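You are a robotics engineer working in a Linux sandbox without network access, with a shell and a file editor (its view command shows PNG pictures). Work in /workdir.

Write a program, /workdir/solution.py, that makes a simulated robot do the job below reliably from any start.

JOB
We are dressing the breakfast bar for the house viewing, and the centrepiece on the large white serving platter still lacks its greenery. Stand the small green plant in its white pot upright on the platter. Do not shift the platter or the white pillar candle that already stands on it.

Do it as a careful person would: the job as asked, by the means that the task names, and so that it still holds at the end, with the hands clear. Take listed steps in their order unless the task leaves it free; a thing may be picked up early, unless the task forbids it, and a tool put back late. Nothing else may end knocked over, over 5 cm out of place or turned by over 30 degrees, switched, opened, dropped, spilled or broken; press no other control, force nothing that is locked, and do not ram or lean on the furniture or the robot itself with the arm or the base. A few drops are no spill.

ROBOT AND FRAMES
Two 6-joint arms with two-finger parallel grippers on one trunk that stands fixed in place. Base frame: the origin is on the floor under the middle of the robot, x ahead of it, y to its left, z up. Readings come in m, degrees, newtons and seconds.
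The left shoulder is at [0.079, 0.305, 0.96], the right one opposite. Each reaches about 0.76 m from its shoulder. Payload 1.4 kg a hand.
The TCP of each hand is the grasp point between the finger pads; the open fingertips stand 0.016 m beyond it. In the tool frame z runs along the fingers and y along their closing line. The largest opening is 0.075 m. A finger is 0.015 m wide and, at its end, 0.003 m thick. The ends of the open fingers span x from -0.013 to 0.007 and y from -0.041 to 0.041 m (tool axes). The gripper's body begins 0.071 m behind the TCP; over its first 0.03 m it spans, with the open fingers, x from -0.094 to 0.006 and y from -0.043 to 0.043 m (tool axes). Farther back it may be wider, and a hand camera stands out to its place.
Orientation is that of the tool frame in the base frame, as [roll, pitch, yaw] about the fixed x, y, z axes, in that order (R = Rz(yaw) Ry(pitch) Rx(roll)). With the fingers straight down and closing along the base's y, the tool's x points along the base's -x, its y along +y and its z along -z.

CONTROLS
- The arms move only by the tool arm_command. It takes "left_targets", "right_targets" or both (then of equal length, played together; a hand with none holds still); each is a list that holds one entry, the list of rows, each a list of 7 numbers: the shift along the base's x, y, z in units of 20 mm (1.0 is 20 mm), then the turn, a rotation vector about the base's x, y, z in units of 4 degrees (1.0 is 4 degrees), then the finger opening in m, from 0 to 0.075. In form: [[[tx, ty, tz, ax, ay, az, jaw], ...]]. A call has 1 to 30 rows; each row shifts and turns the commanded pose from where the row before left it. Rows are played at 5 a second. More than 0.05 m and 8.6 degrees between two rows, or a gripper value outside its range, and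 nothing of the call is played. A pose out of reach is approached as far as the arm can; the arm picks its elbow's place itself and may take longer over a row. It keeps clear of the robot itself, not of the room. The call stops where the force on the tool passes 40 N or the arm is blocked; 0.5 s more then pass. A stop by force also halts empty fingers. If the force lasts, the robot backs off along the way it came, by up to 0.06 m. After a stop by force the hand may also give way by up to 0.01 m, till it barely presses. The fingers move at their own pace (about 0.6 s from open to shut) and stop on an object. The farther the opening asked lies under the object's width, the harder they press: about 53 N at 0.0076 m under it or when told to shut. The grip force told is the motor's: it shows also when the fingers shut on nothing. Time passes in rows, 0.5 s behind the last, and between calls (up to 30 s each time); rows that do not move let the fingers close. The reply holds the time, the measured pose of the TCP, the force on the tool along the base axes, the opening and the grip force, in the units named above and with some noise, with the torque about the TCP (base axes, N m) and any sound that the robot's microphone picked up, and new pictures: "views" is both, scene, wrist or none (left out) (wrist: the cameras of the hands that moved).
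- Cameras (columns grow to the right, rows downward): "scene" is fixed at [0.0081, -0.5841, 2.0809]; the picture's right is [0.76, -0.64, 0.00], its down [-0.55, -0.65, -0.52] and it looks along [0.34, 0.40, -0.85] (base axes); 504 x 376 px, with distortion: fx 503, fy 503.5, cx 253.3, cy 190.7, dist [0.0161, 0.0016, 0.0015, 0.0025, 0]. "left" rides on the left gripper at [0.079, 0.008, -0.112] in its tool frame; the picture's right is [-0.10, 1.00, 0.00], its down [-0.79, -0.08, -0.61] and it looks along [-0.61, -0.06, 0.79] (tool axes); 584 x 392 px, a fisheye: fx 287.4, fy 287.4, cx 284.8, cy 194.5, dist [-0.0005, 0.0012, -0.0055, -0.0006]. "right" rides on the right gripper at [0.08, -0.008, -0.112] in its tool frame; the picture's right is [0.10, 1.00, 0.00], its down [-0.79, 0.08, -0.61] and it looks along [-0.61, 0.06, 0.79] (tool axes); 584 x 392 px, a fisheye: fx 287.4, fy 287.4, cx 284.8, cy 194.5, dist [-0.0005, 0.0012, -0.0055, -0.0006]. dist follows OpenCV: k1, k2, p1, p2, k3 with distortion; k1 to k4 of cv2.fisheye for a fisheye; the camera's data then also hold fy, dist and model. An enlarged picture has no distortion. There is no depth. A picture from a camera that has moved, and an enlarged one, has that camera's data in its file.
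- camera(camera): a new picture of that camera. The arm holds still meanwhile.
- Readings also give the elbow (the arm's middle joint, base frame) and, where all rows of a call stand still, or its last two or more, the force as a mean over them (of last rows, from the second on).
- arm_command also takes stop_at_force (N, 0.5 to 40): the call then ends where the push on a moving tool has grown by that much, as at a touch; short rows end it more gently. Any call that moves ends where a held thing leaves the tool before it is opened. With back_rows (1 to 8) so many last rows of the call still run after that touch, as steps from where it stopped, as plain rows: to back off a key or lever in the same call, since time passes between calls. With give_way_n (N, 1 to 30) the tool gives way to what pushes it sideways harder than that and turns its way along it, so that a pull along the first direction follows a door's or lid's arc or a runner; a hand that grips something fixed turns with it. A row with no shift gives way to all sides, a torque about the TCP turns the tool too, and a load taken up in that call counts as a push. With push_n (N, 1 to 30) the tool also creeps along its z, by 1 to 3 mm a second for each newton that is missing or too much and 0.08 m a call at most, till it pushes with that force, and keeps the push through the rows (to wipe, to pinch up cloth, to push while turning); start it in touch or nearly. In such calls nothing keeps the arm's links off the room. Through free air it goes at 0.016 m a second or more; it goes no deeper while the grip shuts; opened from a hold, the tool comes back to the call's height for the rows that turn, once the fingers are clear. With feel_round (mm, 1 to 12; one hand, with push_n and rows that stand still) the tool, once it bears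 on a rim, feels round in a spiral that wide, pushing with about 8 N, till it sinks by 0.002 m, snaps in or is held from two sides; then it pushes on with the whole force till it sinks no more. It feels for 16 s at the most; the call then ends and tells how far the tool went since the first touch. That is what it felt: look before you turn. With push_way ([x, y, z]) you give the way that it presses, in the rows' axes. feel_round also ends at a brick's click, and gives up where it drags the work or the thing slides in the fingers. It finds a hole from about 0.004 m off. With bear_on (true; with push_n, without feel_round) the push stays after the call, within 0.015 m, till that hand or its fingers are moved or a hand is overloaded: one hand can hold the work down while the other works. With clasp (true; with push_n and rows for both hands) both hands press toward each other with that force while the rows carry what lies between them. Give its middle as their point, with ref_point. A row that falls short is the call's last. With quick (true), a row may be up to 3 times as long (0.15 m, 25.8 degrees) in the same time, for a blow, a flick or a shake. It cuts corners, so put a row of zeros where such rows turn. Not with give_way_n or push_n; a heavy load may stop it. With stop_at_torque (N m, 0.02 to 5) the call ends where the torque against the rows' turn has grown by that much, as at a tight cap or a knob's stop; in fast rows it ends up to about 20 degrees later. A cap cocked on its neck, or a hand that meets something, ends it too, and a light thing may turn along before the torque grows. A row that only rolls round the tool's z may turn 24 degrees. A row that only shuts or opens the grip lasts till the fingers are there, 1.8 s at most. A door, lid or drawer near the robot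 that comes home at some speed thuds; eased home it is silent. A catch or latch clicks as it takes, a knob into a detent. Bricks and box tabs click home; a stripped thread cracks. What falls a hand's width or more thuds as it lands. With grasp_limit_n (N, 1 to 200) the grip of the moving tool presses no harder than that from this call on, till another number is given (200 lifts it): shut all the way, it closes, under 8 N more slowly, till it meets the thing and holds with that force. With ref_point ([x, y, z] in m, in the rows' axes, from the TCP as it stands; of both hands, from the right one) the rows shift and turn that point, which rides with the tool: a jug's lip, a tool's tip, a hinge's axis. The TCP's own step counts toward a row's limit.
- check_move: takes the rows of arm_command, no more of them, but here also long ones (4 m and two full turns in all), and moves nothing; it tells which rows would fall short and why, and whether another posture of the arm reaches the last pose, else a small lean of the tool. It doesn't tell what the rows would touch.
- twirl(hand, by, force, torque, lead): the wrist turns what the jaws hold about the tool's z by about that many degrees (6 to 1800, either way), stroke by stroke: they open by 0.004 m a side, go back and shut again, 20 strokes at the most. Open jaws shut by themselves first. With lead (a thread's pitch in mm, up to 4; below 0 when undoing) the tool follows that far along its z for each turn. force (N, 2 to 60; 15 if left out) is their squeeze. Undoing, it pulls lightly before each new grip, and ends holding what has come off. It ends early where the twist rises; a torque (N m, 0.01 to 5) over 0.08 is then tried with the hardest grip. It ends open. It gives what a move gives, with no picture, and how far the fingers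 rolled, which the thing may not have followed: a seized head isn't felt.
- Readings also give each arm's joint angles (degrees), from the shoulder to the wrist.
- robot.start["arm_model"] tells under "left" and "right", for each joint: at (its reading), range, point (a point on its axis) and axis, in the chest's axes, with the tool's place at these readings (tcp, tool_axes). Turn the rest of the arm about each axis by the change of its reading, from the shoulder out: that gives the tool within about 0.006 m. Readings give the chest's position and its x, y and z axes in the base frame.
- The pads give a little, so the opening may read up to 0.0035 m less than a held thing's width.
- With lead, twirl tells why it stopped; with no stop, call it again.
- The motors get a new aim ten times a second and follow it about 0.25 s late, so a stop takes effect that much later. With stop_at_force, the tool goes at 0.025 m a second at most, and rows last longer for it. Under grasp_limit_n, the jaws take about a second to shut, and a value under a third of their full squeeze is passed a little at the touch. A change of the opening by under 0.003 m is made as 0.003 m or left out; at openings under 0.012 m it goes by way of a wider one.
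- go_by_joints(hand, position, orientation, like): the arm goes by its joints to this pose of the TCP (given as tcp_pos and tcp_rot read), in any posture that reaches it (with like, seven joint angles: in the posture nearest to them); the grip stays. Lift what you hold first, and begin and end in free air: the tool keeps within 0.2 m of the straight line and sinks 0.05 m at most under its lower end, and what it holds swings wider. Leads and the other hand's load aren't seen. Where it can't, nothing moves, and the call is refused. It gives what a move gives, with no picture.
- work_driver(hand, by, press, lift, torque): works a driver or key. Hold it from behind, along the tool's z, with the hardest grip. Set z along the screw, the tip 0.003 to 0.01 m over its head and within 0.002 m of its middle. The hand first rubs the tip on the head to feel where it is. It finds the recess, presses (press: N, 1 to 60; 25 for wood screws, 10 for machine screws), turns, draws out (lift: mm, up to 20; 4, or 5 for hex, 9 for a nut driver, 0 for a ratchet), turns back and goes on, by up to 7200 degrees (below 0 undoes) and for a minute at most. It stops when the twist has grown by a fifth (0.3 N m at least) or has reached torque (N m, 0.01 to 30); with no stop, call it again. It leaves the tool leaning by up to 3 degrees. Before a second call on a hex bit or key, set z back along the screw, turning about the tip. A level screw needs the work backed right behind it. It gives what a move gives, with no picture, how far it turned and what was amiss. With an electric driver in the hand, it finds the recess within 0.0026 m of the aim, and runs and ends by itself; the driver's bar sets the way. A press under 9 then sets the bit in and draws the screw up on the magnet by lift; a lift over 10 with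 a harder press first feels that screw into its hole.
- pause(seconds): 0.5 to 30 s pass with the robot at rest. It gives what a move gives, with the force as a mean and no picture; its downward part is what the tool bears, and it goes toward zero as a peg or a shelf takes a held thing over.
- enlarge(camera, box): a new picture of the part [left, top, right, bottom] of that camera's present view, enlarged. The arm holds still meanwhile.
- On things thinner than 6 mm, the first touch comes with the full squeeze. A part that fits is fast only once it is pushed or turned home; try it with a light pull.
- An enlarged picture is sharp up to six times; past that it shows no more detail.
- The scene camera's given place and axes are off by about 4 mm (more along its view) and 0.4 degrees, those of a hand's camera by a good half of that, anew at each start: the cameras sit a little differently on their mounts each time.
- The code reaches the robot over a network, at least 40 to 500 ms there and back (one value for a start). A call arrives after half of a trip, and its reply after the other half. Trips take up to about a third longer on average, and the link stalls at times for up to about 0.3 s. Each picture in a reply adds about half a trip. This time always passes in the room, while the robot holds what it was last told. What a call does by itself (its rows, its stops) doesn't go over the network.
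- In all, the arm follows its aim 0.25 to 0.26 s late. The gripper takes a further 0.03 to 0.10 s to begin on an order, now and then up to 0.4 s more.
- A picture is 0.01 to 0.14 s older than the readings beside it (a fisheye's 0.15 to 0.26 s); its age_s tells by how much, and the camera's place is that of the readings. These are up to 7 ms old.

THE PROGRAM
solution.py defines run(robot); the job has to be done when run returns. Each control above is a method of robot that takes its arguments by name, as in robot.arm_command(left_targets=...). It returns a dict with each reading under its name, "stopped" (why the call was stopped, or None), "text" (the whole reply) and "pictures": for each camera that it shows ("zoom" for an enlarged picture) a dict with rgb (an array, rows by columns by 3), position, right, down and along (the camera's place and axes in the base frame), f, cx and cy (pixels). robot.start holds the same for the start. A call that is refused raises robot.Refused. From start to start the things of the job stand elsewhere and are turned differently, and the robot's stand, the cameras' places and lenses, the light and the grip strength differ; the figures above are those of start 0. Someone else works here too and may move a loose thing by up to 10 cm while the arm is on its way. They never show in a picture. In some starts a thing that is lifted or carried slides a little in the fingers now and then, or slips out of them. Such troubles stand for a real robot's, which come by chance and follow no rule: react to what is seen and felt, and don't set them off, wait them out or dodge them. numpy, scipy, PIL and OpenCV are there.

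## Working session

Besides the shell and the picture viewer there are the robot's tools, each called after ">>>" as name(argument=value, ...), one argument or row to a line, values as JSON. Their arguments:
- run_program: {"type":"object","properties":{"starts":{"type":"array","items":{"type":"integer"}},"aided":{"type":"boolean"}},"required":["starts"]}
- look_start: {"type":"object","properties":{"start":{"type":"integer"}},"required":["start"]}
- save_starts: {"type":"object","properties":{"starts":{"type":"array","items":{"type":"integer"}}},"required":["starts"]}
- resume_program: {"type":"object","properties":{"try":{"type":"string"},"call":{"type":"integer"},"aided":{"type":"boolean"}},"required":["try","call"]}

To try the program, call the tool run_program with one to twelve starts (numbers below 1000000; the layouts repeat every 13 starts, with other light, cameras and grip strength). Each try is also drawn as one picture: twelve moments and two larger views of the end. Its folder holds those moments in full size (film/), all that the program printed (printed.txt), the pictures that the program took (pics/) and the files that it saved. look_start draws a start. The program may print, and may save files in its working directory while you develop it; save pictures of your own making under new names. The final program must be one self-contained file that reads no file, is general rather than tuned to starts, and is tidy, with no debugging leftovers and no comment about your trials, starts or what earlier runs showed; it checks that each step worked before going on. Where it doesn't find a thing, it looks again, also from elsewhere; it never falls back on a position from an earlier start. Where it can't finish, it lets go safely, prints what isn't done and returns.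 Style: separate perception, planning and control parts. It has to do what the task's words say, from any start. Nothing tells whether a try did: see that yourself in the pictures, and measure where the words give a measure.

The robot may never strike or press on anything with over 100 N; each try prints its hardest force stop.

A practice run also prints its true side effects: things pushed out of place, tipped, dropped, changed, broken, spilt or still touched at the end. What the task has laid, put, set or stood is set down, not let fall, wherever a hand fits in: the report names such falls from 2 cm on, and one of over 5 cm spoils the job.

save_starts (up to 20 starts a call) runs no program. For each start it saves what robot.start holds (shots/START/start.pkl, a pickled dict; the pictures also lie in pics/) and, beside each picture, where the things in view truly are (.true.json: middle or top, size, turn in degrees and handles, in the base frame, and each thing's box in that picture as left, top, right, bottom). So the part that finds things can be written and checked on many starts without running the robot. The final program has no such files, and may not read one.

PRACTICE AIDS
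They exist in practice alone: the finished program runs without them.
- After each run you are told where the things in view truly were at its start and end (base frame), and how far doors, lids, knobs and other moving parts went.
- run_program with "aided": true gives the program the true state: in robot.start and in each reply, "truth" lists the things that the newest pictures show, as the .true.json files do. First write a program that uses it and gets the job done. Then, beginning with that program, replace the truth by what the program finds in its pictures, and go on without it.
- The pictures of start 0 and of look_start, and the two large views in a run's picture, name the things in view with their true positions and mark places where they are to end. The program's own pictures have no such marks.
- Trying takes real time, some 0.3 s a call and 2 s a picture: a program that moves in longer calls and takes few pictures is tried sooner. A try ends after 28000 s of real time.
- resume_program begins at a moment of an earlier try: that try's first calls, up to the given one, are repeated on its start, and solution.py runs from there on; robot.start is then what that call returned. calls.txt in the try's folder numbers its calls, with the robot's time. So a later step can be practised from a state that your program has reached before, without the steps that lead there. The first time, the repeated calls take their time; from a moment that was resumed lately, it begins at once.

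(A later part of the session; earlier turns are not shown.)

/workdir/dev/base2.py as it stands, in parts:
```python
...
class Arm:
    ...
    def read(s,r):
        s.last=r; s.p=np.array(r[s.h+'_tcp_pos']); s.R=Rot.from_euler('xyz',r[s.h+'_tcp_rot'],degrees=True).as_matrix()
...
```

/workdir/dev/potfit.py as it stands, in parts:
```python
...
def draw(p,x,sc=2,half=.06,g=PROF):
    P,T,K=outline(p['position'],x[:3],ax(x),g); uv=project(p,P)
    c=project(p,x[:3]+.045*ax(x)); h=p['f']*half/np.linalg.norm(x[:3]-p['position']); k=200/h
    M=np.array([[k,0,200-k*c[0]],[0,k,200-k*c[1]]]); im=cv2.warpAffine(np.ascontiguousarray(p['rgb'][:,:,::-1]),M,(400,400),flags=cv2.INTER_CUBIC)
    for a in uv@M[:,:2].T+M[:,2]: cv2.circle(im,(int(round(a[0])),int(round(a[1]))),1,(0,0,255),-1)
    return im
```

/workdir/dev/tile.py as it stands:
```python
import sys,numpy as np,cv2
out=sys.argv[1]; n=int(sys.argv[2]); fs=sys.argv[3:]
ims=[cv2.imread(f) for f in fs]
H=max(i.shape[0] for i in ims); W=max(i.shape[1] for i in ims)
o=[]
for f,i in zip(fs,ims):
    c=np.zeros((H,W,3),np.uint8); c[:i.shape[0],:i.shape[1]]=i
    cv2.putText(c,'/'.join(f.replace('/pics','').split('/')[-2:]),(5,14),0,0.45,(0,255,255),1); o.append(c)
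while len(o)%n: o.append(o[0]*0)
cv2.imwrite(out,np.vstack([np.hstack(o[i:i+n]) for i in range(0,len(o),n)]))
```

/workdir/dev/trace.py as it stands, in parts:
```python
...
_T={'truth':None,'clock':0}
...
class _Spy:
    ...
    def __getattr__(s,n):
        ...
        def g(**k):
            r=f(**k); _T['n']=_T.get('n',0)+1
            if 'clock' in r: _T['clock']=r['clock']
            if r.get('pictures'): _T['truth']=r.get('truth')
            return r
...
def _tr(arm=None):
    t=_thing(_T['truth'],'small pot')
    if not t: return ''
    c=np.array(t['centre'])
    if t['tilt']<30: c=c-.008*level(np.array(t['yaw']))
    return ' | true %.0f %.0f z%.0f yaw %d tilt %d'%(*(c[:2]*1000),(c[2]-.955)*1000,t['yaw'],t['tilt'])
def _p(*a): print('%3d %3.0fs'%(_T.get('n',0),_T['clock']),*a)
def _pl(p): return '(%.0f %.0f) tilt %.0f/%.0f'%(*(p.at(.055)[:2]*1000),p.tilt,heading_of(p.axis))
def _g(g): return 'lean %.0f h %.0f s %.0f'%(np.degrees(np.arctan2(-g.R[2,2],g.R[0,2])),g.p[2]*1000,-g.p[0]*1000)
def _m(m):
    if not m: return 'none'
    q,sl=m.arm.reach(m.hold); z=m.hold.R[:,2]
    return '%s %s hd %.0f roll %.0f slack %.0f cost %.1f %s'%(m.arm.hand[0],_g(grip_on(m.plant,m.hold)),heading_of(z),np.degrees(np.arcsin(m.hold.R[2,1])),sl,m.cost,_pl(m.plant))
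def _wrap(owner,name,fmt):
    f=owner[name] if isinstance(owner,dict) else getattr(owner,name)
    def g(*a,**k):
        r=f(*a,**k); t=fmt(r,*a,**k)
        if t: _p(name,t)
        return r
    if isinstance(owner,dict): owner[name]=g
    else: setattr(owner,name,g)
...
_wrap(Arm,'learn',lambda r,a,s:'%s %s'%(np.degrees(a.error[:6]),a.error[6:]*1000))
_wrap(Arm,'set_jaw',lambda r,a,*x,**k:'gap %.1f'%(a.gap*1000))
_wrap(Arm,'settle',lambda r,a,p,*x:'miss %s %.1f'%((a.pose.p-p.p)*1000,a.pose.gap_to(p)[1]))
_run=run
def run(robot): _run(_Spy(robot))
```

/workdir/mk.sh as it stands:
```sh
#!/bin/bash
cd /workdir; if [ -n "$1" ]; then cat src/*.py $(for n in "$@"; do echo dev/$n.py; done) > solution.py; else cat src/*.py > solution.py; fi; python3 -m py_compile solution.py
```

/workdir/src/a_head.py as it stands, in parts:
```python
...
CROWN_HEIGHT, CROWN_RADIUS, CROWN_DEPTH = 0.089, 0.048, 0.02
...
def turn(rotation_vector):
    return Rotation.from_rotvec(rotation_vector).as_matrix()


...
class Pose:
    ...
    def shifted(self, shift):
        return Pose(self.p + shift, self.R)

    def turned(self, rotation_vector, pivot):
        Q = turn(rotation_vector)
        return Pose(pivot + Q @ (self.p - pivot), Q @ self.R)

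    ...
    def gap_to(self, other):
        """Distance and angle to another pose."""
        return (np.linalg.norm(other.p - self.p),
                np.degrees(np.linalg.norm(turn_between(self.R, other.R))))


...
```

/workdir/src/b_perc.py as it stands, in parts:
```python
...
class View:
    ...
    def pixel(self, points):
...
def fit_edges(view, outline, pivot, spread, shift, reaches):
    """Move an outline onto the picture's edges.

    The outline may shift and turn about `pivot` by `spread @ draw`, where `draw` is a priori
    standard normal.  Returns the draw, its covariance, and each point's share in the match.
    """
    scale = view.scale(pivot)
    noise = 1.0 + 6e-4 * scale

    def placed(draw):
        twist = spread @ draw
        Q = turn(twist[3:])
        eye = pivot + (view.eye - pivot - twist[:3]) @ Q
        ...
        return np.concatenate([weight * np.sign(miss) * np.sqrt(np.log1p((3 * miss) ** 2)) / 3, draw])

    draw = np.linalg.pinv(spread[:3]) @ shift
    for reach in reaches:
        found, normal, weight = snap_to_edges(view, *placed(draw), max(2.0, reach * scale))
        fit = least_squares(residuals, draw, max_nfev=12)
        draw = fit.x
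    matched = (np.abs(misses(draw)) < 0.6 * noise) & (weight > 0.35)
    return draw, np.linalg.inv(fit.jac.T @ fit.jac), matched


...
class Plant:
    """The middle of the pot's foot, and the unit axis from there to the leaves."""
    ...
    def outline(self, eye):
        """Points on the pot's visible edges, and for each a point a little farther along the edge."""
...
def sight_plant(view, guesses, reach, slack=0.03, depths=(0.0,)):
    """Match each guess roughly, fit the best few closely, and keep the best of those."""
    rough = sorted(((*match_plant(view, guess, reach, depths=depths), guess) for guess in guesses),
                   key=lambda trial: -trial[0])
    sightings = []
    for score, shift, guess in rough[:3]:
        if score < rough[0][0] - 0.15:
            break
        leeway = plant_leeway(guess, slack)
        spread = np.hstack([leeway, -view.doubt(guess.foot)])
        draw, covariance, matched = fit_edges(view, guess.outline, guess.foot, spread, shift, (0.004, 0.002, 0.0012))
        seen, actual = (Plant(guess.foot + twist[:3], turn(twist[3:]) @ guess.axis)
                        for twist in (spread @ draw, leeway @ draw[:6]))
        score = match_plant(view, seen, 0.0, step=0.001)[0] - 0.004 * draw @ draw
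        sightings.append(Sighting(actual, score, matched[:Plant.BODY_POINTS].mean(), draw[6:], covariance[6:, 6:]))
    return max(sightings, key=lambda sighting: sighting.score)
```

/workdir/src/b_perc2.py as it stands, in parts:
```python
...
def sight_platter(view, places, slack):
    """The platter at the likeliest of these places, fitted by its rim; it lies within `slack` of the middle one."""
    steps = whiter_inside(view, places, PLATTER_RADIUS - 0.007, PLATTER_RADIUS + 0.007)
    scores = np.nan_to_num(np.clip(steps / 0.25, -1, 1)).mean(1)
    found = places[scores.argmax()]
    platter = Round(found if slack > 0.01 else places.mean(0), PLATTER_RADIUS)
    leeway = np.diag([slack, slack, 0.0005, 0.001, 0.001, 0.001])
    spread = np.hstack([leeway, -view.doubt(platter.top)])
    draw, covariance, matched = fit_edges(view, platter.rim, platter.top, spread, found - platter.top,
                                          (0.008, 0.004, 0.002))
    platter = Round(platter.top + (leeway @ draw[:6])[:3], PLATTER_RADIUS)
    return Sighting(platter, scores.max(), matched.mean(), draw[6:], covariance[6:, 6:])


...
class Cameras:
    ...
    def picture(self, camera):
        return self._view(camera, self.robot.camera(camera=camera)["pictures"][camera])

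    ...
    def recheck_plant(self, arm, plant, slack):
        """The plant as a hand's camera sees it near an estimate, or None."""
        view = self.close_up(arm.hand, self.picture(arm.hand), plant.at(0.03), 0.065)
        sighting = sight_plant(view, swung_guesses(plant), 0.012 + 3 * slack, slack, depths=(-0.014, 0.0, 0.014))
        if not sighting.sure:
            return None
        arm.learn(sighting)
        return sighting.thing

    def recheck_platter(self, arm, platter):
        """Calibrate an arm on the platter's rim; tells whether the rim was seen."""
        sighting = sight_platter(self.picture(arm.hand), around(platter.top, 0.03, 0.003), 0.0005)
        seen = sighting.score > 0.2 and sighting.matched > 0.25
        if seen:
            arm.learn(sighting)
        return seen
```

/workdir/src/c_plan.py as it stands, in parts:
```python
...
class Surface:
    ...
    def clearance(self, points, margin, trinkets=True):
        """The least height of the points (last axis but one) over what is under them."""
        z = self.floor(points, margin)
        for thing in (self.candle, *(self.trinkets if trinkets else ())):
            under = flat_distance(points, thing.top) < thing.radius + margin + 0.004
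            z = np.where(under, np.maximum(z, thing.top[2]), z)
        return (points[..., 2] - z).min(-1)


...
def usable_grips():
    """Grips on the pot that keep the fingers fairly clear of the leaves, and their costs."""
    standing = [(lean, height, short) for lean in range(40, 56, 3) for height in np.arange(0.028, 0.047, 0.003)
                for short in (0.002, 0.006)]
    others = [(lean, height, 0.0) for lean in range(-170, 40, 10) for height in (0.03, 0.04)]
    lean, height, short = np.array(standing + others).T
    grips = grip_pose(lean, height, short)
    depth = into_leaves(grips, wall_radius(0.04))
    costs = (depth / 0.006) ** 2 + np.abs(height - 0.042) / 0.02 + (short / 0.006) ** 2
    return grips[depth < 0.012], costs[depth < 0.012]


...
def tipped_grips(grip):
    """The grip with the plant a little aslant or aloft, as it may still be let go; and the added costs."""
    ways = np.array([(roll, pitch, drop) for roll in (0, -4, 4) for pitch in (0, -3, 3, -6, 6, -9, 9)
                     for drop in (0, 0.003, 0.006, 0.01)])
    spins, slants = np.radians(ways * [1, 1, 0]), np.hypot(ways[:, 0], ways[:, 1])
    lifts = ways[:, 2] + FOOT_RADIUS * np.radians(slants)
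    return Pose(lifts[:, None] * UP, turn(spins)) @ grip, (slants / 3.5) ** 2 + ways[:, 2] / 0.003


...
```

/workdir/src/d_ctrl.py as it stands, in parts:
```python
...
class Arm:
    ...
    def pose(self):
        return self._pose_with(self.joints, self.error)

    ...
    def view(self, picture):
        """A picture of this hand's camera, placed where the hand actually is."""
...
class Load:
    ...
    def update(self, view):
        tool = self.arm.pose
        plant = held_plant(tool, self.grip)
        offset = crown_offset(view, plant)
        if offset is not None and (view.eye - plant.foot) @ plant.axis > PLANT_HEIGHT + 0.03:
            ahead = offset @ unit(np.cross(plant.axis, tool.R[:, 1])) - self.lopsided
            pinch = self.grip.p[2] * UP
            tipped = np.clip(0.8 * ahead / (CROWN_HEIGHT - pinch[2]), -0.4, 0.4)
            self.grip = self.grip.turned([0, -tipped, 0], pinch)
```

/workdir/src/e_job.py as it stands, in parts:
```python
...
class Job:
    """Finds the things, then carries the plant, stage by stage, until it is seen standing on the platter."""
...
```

View /workdir/dev/t2.png

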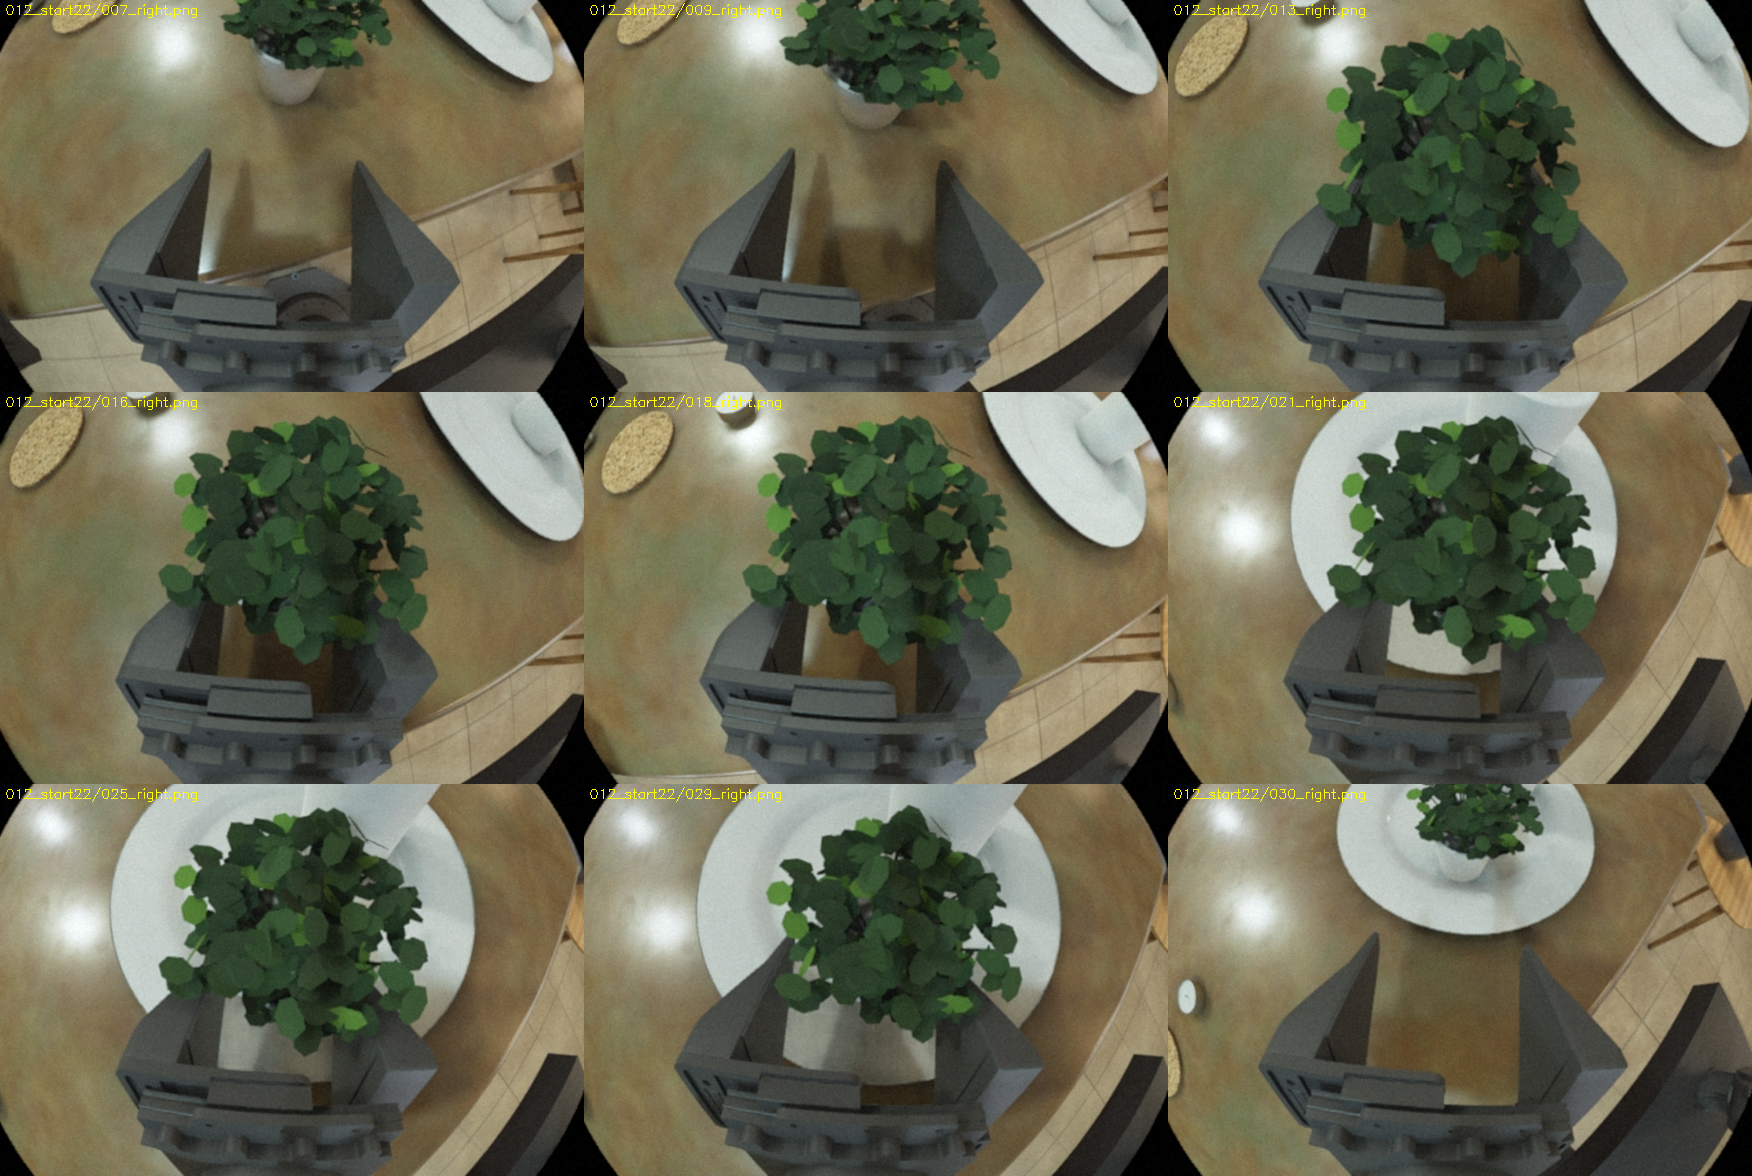

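```bash
cd /workdir && head -n 24 runs/018_start7/printed.txt | cut -c1-150; python3 dev/tile.py dev/t2.png 4 runs/018_start3/pics/{012,016}_zoom.png runs/018_start7/pics/{012,054}_zoom.png runs/018_start7/pics/{056,060,063,070}_right.png runs/018_start3/pics/{019,022,026,029}_right.png
```

```text
  1   0s sight_platter 0.78 1.00 [ 568.4 -173. ]
  2   0s sight_platter 0.79 0.89 [ 568.3 -174. ]
  2   0s sight_candle 0.59 [ -2. -50.]
  4   0s sight_plant 0.72 0.96 n32 (547 150) tilt 0/68 | true 546 153 z0 yaw 84 tilt 0
  5   0s find_trinkets [(660, 188)]
  5   0s pick l lean 43 h 40 s 6 hd -80 roll 0 slack 14 cost 14.3 (547 150) tilt 0/68
 10  17s sight_plant 0.44 0.52 n1 (548 151) tilt 0/21 | true 546 153 z0 yaw 84 tilt 0
Trying again: the plant is not where it was seen.
 12  17s sight_plant 0.74 0.96 n32 (547 150) tilt 0/76 | true 546 153 z0 yaw 84 tilt 0
 12  17s pick l lean 43 h 40 s 6 hd 48 roll 0 slack 18 cost 15.1 (547 150) tilt 0/76
 17  33s sight_plant 0.64 0.92 n1 (548 151) tilt 0/45 | true 546 153 z0 yaw 84 tilt 0
 17  33s learn [ 0.3  0.5  0.2 -2.   0.5  1.7] [-2.3 -1. ]
 17  33s pick l lean 43 h 40 s 6 hd 48 roll -0 slack 15 cost 13.7 (548 151) tilt 0/45
 20  36s sight_plant 0.60 0.88 n1 (548 151) tilt 0/32 | true 546 153 z0 yaw 84 tilt 0
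 20  36s learn [ 0.4  0.5  0.2 -2.2  0.5  1.8] [-3.2 -2.6]
 20  36s pick l lean 43 h 40 s 6 hd 48 roll -0 slack 15 cost 13.6 (548 151) tilt 0/32
 22  40s crown_offset [-6.1 -5.3  0. ] | true 546 153 z0 yaw 84 tilt 0
 23  42s settle miss [ 0.1 -0.2 -0.4] 0.3
 24  44s set_jaw gap 53.0
 25  44s crown_offset [-3.4 -0.5 -0. ] | true 544 155 z0 yaw 84 tilt 0
 25  44s put [lean 38 h 37 s 6] l lean 41 h 41 s 4 hd 28 roll 0 slack 20 cost 10.0 (433 -4) tilt 0/0
 27  49s crown_offset [-7.5 -2.2  0.5] | true 430 1 z5 yaw 65 tilt 1
 27  49s put [lean 38 h 37 s 6] l lean 41 h 41 s 4 hd 28 roll 0 slack 20 cost 10.2 (433 -4) tilt 0/0
 29  51s settle miss [-0.1 -1.7 -1. ] 0.7
```

View /workdir/dev/t2.png

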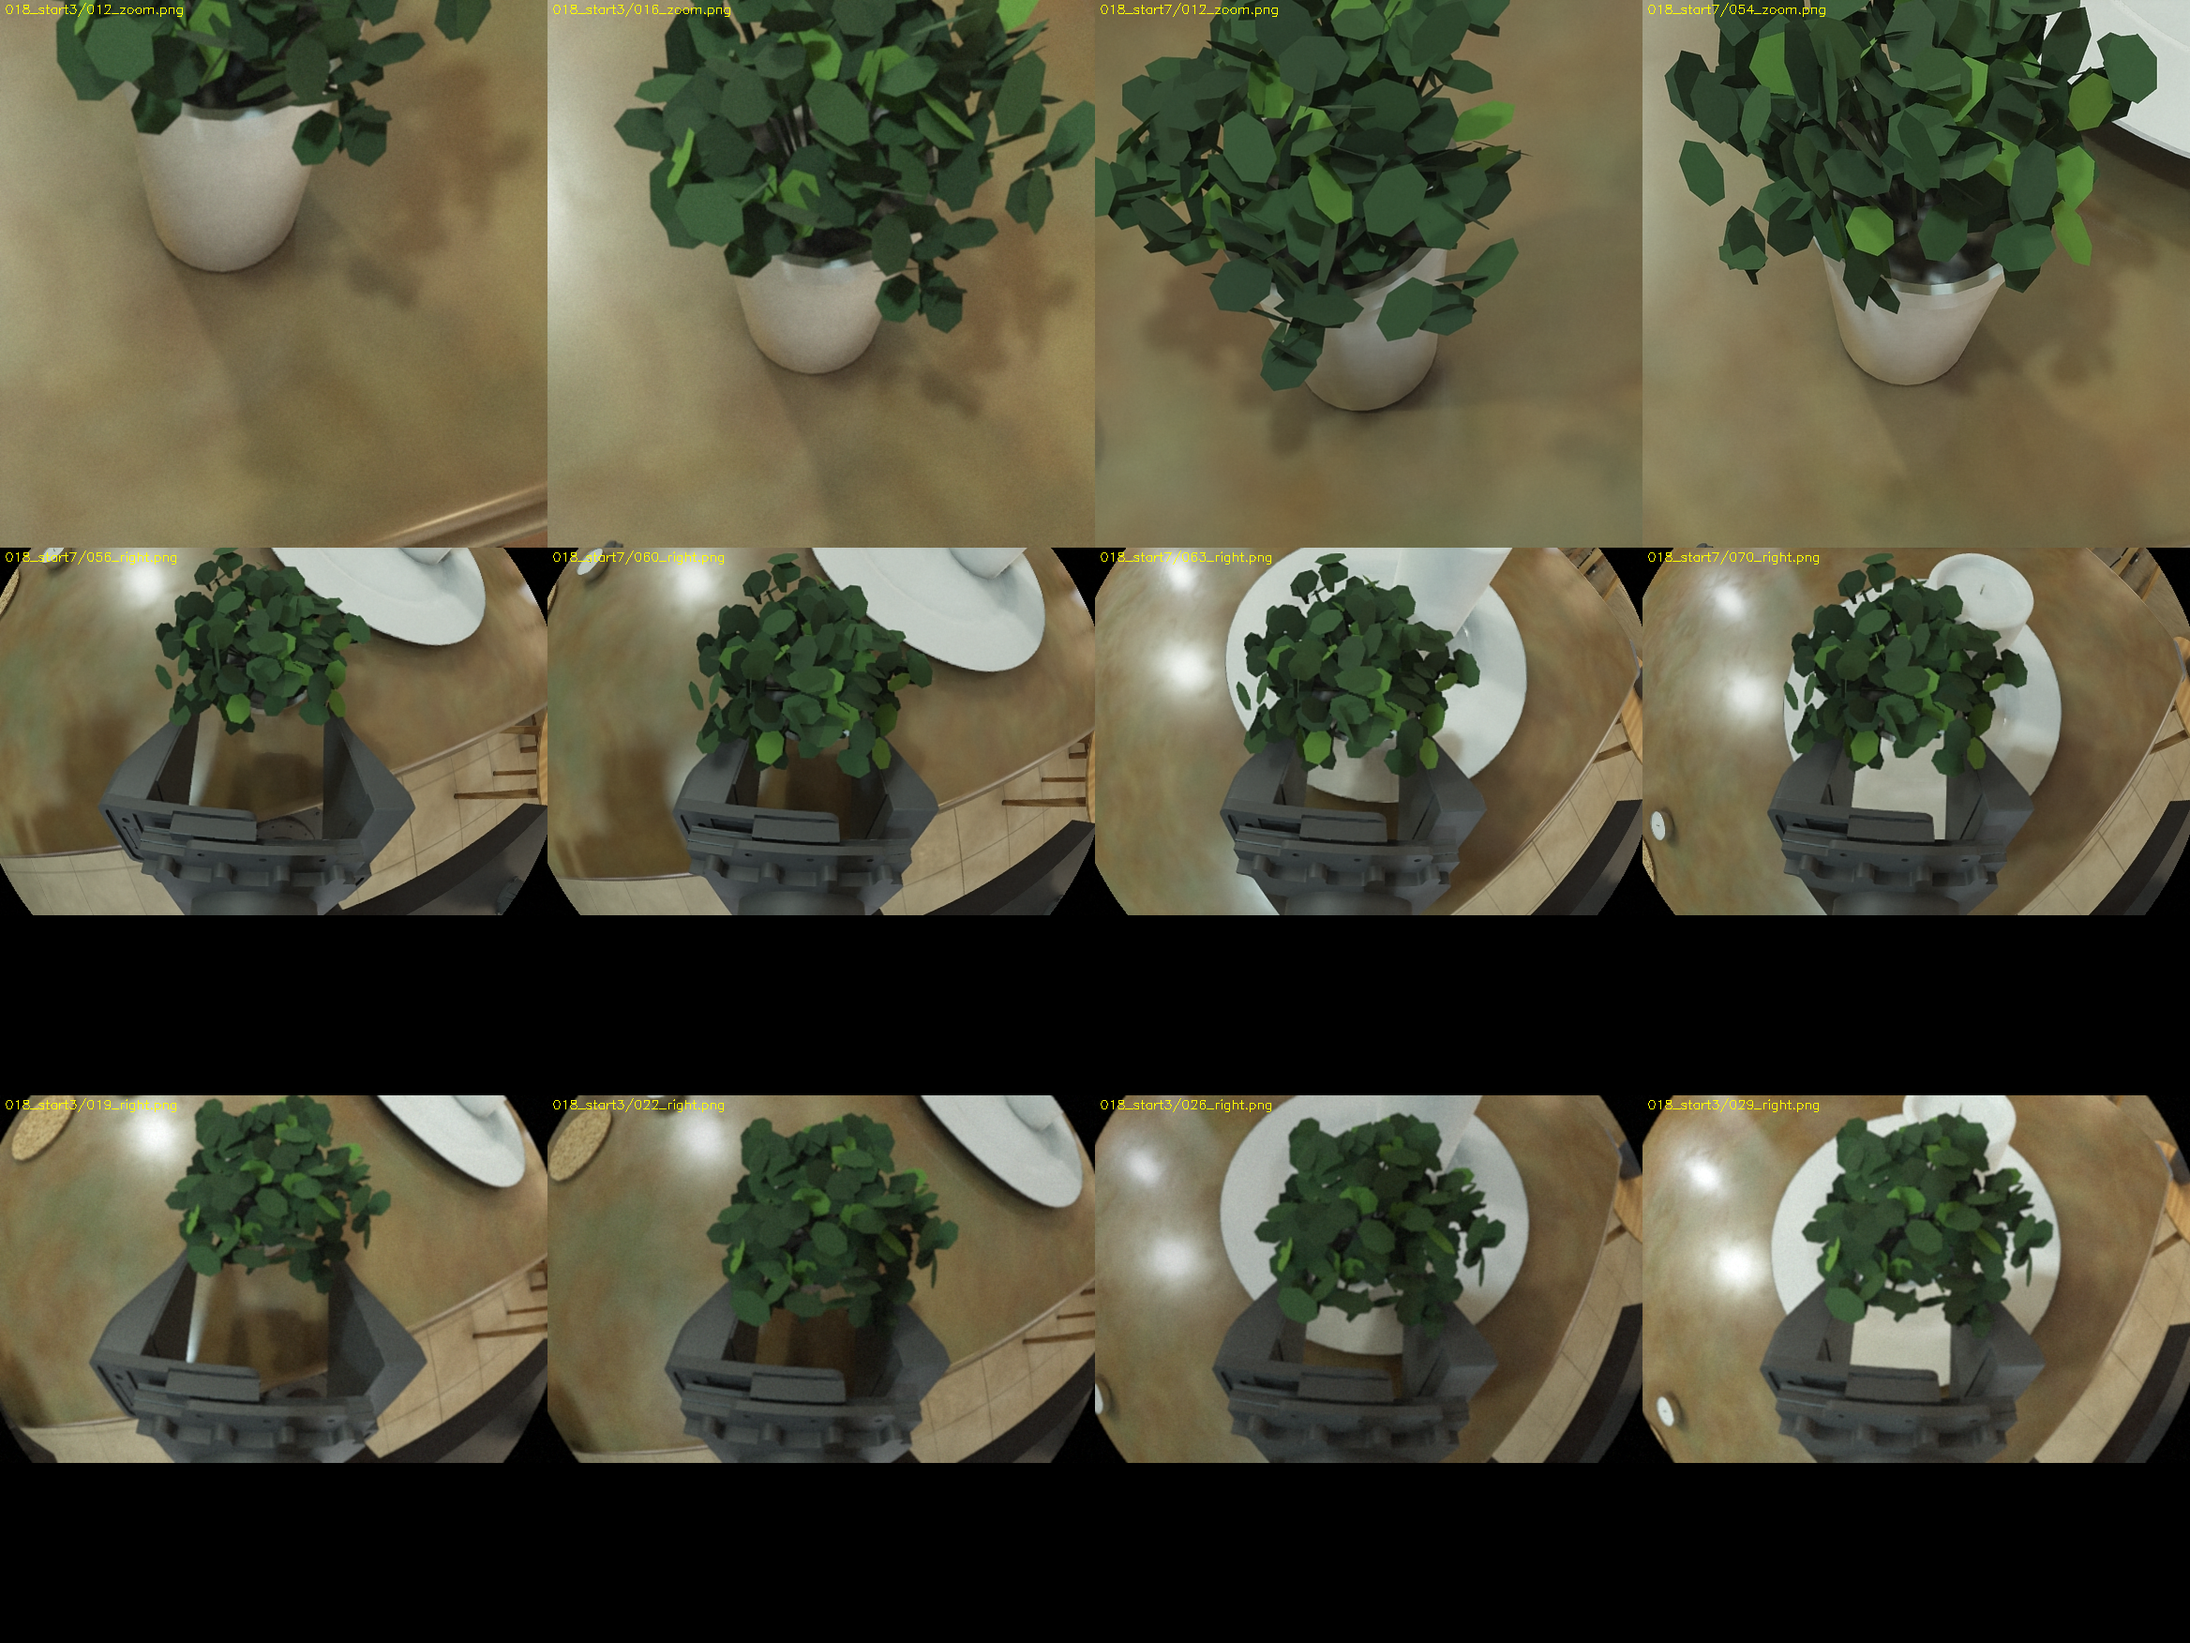

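```bash
cd /workdir && python3 - <<'E'
p='src/b_perc.py'; s=open(p).read()
s=s.replace('''standard normal.  Returns the draw, its covariance, and each point's share in the match.''','''standard normal.  Returns the draw, its covariance, and the share of the unhidden points that match.''')
s=s.replace('''    return draw, np.linalg.inv(fit.jac.T @ fit.jac), matched
''','''    return draw, np.linalg.inv(fit.jac.T @ fit.jac), matched.sum() / max((weight > 0).sum(), len(weight) / 3)
''')
s=s.replace("matched[:Plant.BODY_POINTS].mean(), draw[6:]","matched, draw[6:]")
open(p,'w').write(s)
p='src/b_perc2.py'; s=open(p).read()
s=s.replace("matched.mean(), draw[6:]","matched, draw[6:]")
s=s.replace('''        if not sighting.sure:
            return None
        arm.learn''','''        if sighting.score < 0.33 or sighting.matched < 0.5:
            return None
        arm.learn''')
s=s.replace("sighting.matched > 0.25","sighting.matched > 0.3")
open(p,'w').write(s)
p='src/c_plan.py'; s=open(p).read()
s=s.replace("thing.radius + margin + 0.004","thing.radius + 0.007")
s=s.replace('''    standing = [(lean, height, short) for lean in range(40, 56, 3) for height in np.arange(0.028, 0.047, 0.003)
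                for short in (0.002, 0.006)]
''','''    standing = [(lean, height, 0.004) for lean in range(40, 56, 3) for height in np.arange(0.028, 0.047, 0.002)]
''')
s=s.replace(" + np.abs(height - 0.042) / 0.02 + (short / 0.006) ** 2"," + np.abs(height - 0.04) / 0.02")
s=s.replace("(slants / 3.5) ** 2 + ways[:, 2] / 0.003","(slants / 5.5) ** 2 + ways[:, 2] / 0.004")
open(p,'w').write(s)
p='src/d_ctrl.py'; s=open(p).read()
s=s.replace('''            tipped = np.clip(0.8 * ahead / (CROWN_HEIGHT - pinch[2]), -0.4, 0.4)
            self.grip = self.grip.turned([0, -tipped, 0], pinch)
''','''            slid = np.clip(0.5 * ahead, -0.006, 0.006)
            tipped = np.clip((ahead - slid) / (CROWN_HEIGHT - pinch[2]), -0.5, 0.5)
            self.grip = self.grip.turned([0, -tipped, 0], pinch).shifted([-slid, 0, 0])
''')
open(p,'w').write(s)
p='dev/trace.py'; s=open(p).read()
s=s.replace("_run=run",'''def _ov(r,view,outline,pivot,spread,shift,reaches):
    if view._doubt is None: return
    tw=spread@r[0]; Q=turn(tw[3:]); P=pivot+tw[:3]+(outline(pivot+(view.eye-pivot-tw[:3])@Q)[0]-pivot)@Q.T
    im=np.ascontiguousarray(view.rgb[:,:,::-1]).copy()
    for u in view.pixel(P): cv2.circle(im,(int(round(u[0])),int(round(u[1]))),1,(0,0,255),-1)
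    _T['k']=_T.get('k',0)+1; cv2.imwrite('ov%03d_%02d.png'%(_T['n'],_T['k']),im)
_wrap(_G,'fit_edges',_ov)
_run=run''')
s=s.replace("if 'clock' in r: _T['clock']=r['clock']","if 'clock' in r: _T['clock']=r['clock']; _T['r']=r")
s=s.replace("a.pose.gap_to(p)[1]))","a.pose.gap_to(p)[1])+' F %s'%np.round(_T['r'][a.hand+'_force']))")
s=s.replace("_wrap(Arm,'set_jaw',lambda r,a,*x,**k:'gap %.1f'%(a.gap*1000))","_wrap(Arm,'set_jaw',lambda r,a,*x,**k:'gap %.1f'%(a.gap*1000))\n_lg=Job.let_go\ndef _let(j):\n    if j.engaged and _T['truth']: j.cameras.picture(j.engaged.arm.hand); _p('release',_tr())\n    _lg(j)\nJob.let_go=_let")
s=s.replace("def _p(*a): print('%3d %3.0fs'%(_T.get('n',0),_T['clock']),*a)","def _p(*a):\n    with open('trace.txt','a') as f: print('%3d %3.0fs'%(_T.get('n',0),_T['clock']),*a,file=f)\n_pr=print\ndef print(*a,**k):\n    _pr(*a,**k)\n    if not k: _p('>>>',*a)")
open(p,'w').write(s)
E
./mk.sh trace
```

```text
(no output)
```

>>> run_program(
  starts=[0,1,2,4,5,6,9,12],
  aided=true,
)

```text
start 0: the program ran to its end; ended at 212 s after 111 calls; force stops 0; side effects: none; picture: runs/019_start0/film.png
truly, at the start (base frame, m): small pot plant middle [0.641, 0.074, 0.955], turned 164.0 degrees; serving platter middle [0.57, -0.17, 0.912], turned -90.0 degrees; pillar candle middle [0.57, -0.218, 0.964], turned -90.0 degrees; coaster middle [0.66, 0.31, 0.903], turned -90.0 degrees; tealight middle [0.66, 0.19, 0.908], turned -90.0 degrees; teaspoon middle [0.715, 0.46, 0.907], turned -82.0 degrees; bar cupboard right door middle [0.388, 0.194, 0.492], turned to 0.0 degrees (shut 0.0, open 92.0)
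truly, at the end (base frame, m): small pot plant middle [0.562, -0.116, 0.96], turned 112.0 degrees; serving platter middle [0.57, -0.17, 0.912], turned -90.0 degrees; pillar candle middle [0.57, -0.218, 0.964], turned -90.0 degrees; coaster middle [0.66, 0.31, 0.903], turned -90.0 degrees; tealight middle [0.66, 0.19, 0.908], turned -90.0 degrees; teaspoon middle [0.715, 0.46, 0.907], turned -82.0 degrees
truly, parts that move: bar cupboard right door turns from 0 (shut) to 92 (open) degrees: 0 at the start, 0 to 0 on the way, 0 at the end
Trying again: the plant is not where it was seen.
Trying again: the plant is not where it was seen.
Done: the plant stands on the platter.

start 1: the program ran to its end; ended at 492 s after 226 calls; force stops 0; side effects: none; picture: runs/019_start1/film.png
truly, at the start (base frame, m): small pot plant middle [0.669, 0.183, 0.955], turned -171.0 degrees; serving platter middle [0.57, -0.07, 0.912], turned -90.0 degrees; pillar candle middle [0.57, -0.118, 0.964], turned -90.0 degrees; coaster middle [0.66, 0.41, 0.903], turned -90.0 degrees; tealight middle [0.66, 0.29, 0.908], turned -90.0 degrees; bar cupboard right door middle [0.388, 0.294, 0.492], turned to 0.0 degrees (shut 0.0, open 92.0)
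truly, at the end (base frame, m): small pot plant middle [0.55, -0.03, 0.96], turned -92.0 degrees; serving platter middle [0.57, -0.07, 0.912], turned -90.0 degrees; pillar candle middle [0.57, -0.119, 0.964], turned -90.0 degrees; coaster middle [0.66, 0.41, 0.903], turned -90.0 degrees; tealight middle [0.66, 0.29, 0.908], turned -90.0 degrees
truly, parts that move: bar cupboard right door turns from 0 (shut) to 92 (open) degrees: 0 at the start, 0 to 0 on the way, 0 at the end
Trying again: the plant is not where it was seen.
Trying again: the plant is not where it was seen.
Trying again: the plant is not where it was seen.
Trying again: the plant is not where it was seen.
Trying again: the plant is not where it was seen.
Trying again: the plant is not where it was seen.
Done: the plant stands on the platter.

start 2: the program ran to its end; ended at 60 s after 35 calls; force stops 0; side effects: none; picture: runs/019_start2/film.png
truly, at the start (base frame, m): small pot plant middle [0.42, 0.138, 0.955], turned -64.0 degrees; serving platter middle [0.52, -0.12, 0.912], turned -90.0 degrees; pillar candle middle [0.52, -0.168, 0.964], turned -90.0 degrees; tealight middle [0.61, 0.24, 0.908], turned -90.0 degrees; coaster middle [0.61, 0.36, 0.903], turned -90.0 degrees; teaspoon middle [0.665, 0.51, 0.907], turned -82.0 degrees
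truly, at the end (base frame, m): small pot plant middle [0.51, -0.086, 0.96], turned -73.0 degrees; serving platter middle [0.52, -0.12, 0.912], turned -90.0 degrees; pillar candle middle [0.52, -0.168, 0.964], turned -90.0 degrees; tealight middle [0.61, 0.24, 0.908], turned -90.0 degrees; coaster middle [0.61, 0.36, 0.903], turned -90.0 degrees; teaspoon middle [0.665, 0.51, 0.907], turned -82.0 degrees
Done: the plant stands on the platter.

start 4: the program ran to its end; ended at 71 s after 36 calls; force stops 0; side effects: none; picture: runs/019_start4/film.png
truly, at the start (base frame, m): small pot plant middle [0.488, 0.301, 0.955], turned -138.0 degrees; serving platter middle [0.57, -0.07, 0.912], turned -90.0 degrees; pillar candle middle [0.57, -0.118, 0.964], turned -90.0 degrees; coaster middle [0.66, 0.41, 0.903], turned -90.0 degrees; bar cupboard left door middle [0.388, 0.744, 0.492], turned to 0.0 degrees (shut 0.0, open 92.0)
truly, at the end (base frame, m): small pot plant middle [0.54, -0.023, 0.96], turned -167.0 degrees; serving platter middle [0.57, -0.07, 0.912], turned -90.0 degrees; pillar candle middle [0.57, -0.118, 0.964], turned -90.0 degrees
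truly, parts that move: bar cupboard left door turns from 0 (shut) to 92 (open) degrees: 0 at the start, 0 to 0 on the way, 0 at the end
Done: the plant stands on the platter.

start 5: the program ran to its end; ended at 64 s after 37 calls; force stops 0; side effects: none; picture: runs/019_start5/film.png
truly, at the start (base frame, m): small pot plant middle [0.479, 0.115, 0.955], turned 0.0 degrees; serving platter middle [0.57, -0.17, 0.912], turned -90.0 degrees; pillar candle middle [0.57, -0.218, 0.964], turned -90.0 degrees; coaster middle [0.66, 0.31, 0.903], turned -90.0 degrees; tealight middle [0.66, 0.19, 0.908], turned -90.0 degrees; teaspoon middle [0.715, 0.46, 0.907], turned -82.0 degrees; bar cupboard right door middle [0.388, 0.194, 0.492], turned to 0.0 degrees (shut 0.0, open 92.0)
truly, at the end (base frame, m): small pot plant middle [0.556, -0.13, 0.96], turned -31.0 degrees; serving platter middle [0.57, -0.17, 0.912], turned -90.0 degrees; pillar candle middle [0.57, -0.218, 0.964], turned -90.0 degrees; coaster middle [0.66, 0.31, 0.903], turned -90.0 degrees; tealight middle [0.66, 0.19, 0.908], turned -90.0 degrees; teaspoon middle [0.715, 0.46, 0.907], turned -82.0 degrees; bar cupboard right door middle [0.388, 0.194, 0.492], turned to 0.0 degrees (shut 0.0, open 92.0)
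truly, parts that move: bar cupboard right door turns from 0 (shut) to 92 (open) degrees: 0 at the start, 0 to 0 on the way, 0 at the end
Done: the plant stands on the platter.

start 6: the program ran to its end; ended at 126 s after 65 calls; force stops 0; side effects: none; picture: runs/019_start6/film.png
truly, at the start (base frame, m): small pot plant middle [0.548, 0.048, 0.955], turned 170.0 degrees; serving platter middle [0.52, -0.22, 0.912], turned -90.0 degrees; pillar candle middle [0.52, -0.268, 0.964], turned -90.0 degrees; coaster middle [0.61, 0.26, 0.903], turned -90.0 degrees; tealight middle [0.61, 0.14, 0.908], turned -90.0 degrees; teaspoon middle [0.665, 0.41, 0.907], turned -82.0 degrees
truly, at the end (base frame, m): small pot plant middle [0.517, -0.169, 0.96], turned 111.0 degrees; serving platter middle [0.52, -0.22, 0.912], turned -90.0 degrees; pillar candle middle [0.52, -0.268, 0.964], turned -90.0 degrees; coaster middle [0.61, 0.26, 0.903], turned -90.0 degrees; tealight middle [0.61, 0.14, 0.908], turned -90.0 degrees; teaspoon middle [0.665, 0.41, 0.907], turned -82.0 degrees
Done: the plant stands on the platter.

start 9: the program ran to its end; ended at 69 s after 39 calls; force stops 0; side effects: none; picture: runs/019_start9/film.png
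truly, at the start (base frame, m): small pot plant middle [0.472, 0.019, 0.955], turned -92.0 degrees; serving platter middle [0.57, -0.27, 0.912], turned -90.0 degrees; pillar candle middle [0.57, -0.318, 0.964], turned -90.0 degrees; coaster middle [0.66, 0.21, 0.903], turned -90.0 degrees; teaspoon middle [0.715, 0.36, 0.907], turned -82.0 degrees; bar cupboard left door middle [0.388, 0.544, 0.492], turned to 0.0 degrees (shut 0.0, open 92.0)
truly, at the end (base frame, m): small pot plant middle [0.555, -0.227, 0.96], turned -123.0 degrees; serving platter middle [0.57, -0.27, 0.912], turned -90.0 degrees; pillar candle middle [0.57, -0.318, 0.964], turned -90.0 degrees; coaster middle [0.66, 0.21, 0.903], turned -90.0 degrees; teaspoon middle [0.715, 0.36, 0.907], turned -82.0 degrees; bar cupboard left door middle [0.388, 0.544, 0.492], turned to 0.0 degrees (shut 0.0, open 92.0)
truly, parts that move: bar cupboard left door turns from 0 (shut) to 92 (open) degrees: 0 at the start, 0 to 0 on the way, 0 at the end
Done: the plant stands on the platter.

start 12: the program ran to its end; ended at 78 s after 36 calls; force stops 0; side effects: none; picture: runs/019_start12/film.png
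truly, at the start (base frame, m): small pot plant middle [0.542, 0.068, 0.955], turned -18.0 degrees; serving platter middle [0.57, -0.27, 0.912], turned -90.0 degrees; pillar candle middle [0.57, -0.318, 0.964], turned -90.0 degrees; coaster middle [0.66, 0.21, 0.903], turned -90.0 degrees; teaspoon middle [0.715, 0.36, 0.907], turned -82.0 degrees; bar cupboard left door middle [0.388, 0.544, 0.492], turned to 0.0 degrees (shut 0.0, open 92.0)
truly, at the end (base frame, m): small pot plant middle [0.571, -0.226, 0.96], turned -47.0 degrees; serving platter middle [0.57, -0.27, 0.912], turned -90.0 degrees; pillar candle middle [0.57, -0.318, 0.964], turned -90.0 degrees; coaster middle [0.66, 0.21, 0.903], turned -90.0 degrees; teaspoon middle [0.715, 0.36, 0.907], turned -82.0 degrees; bar cupboard left door middle [0.388, 0.544, 0.492], turned to 0.0 degrees (shut 0.0, open 92.0)
truly, parts that move: bar cupboard left door turns from 0 (shut) to 92 (open) degrees: 0 at the start, 0 to 0 on the way, 0 at the end
Done: the plant stands on the platter.
```

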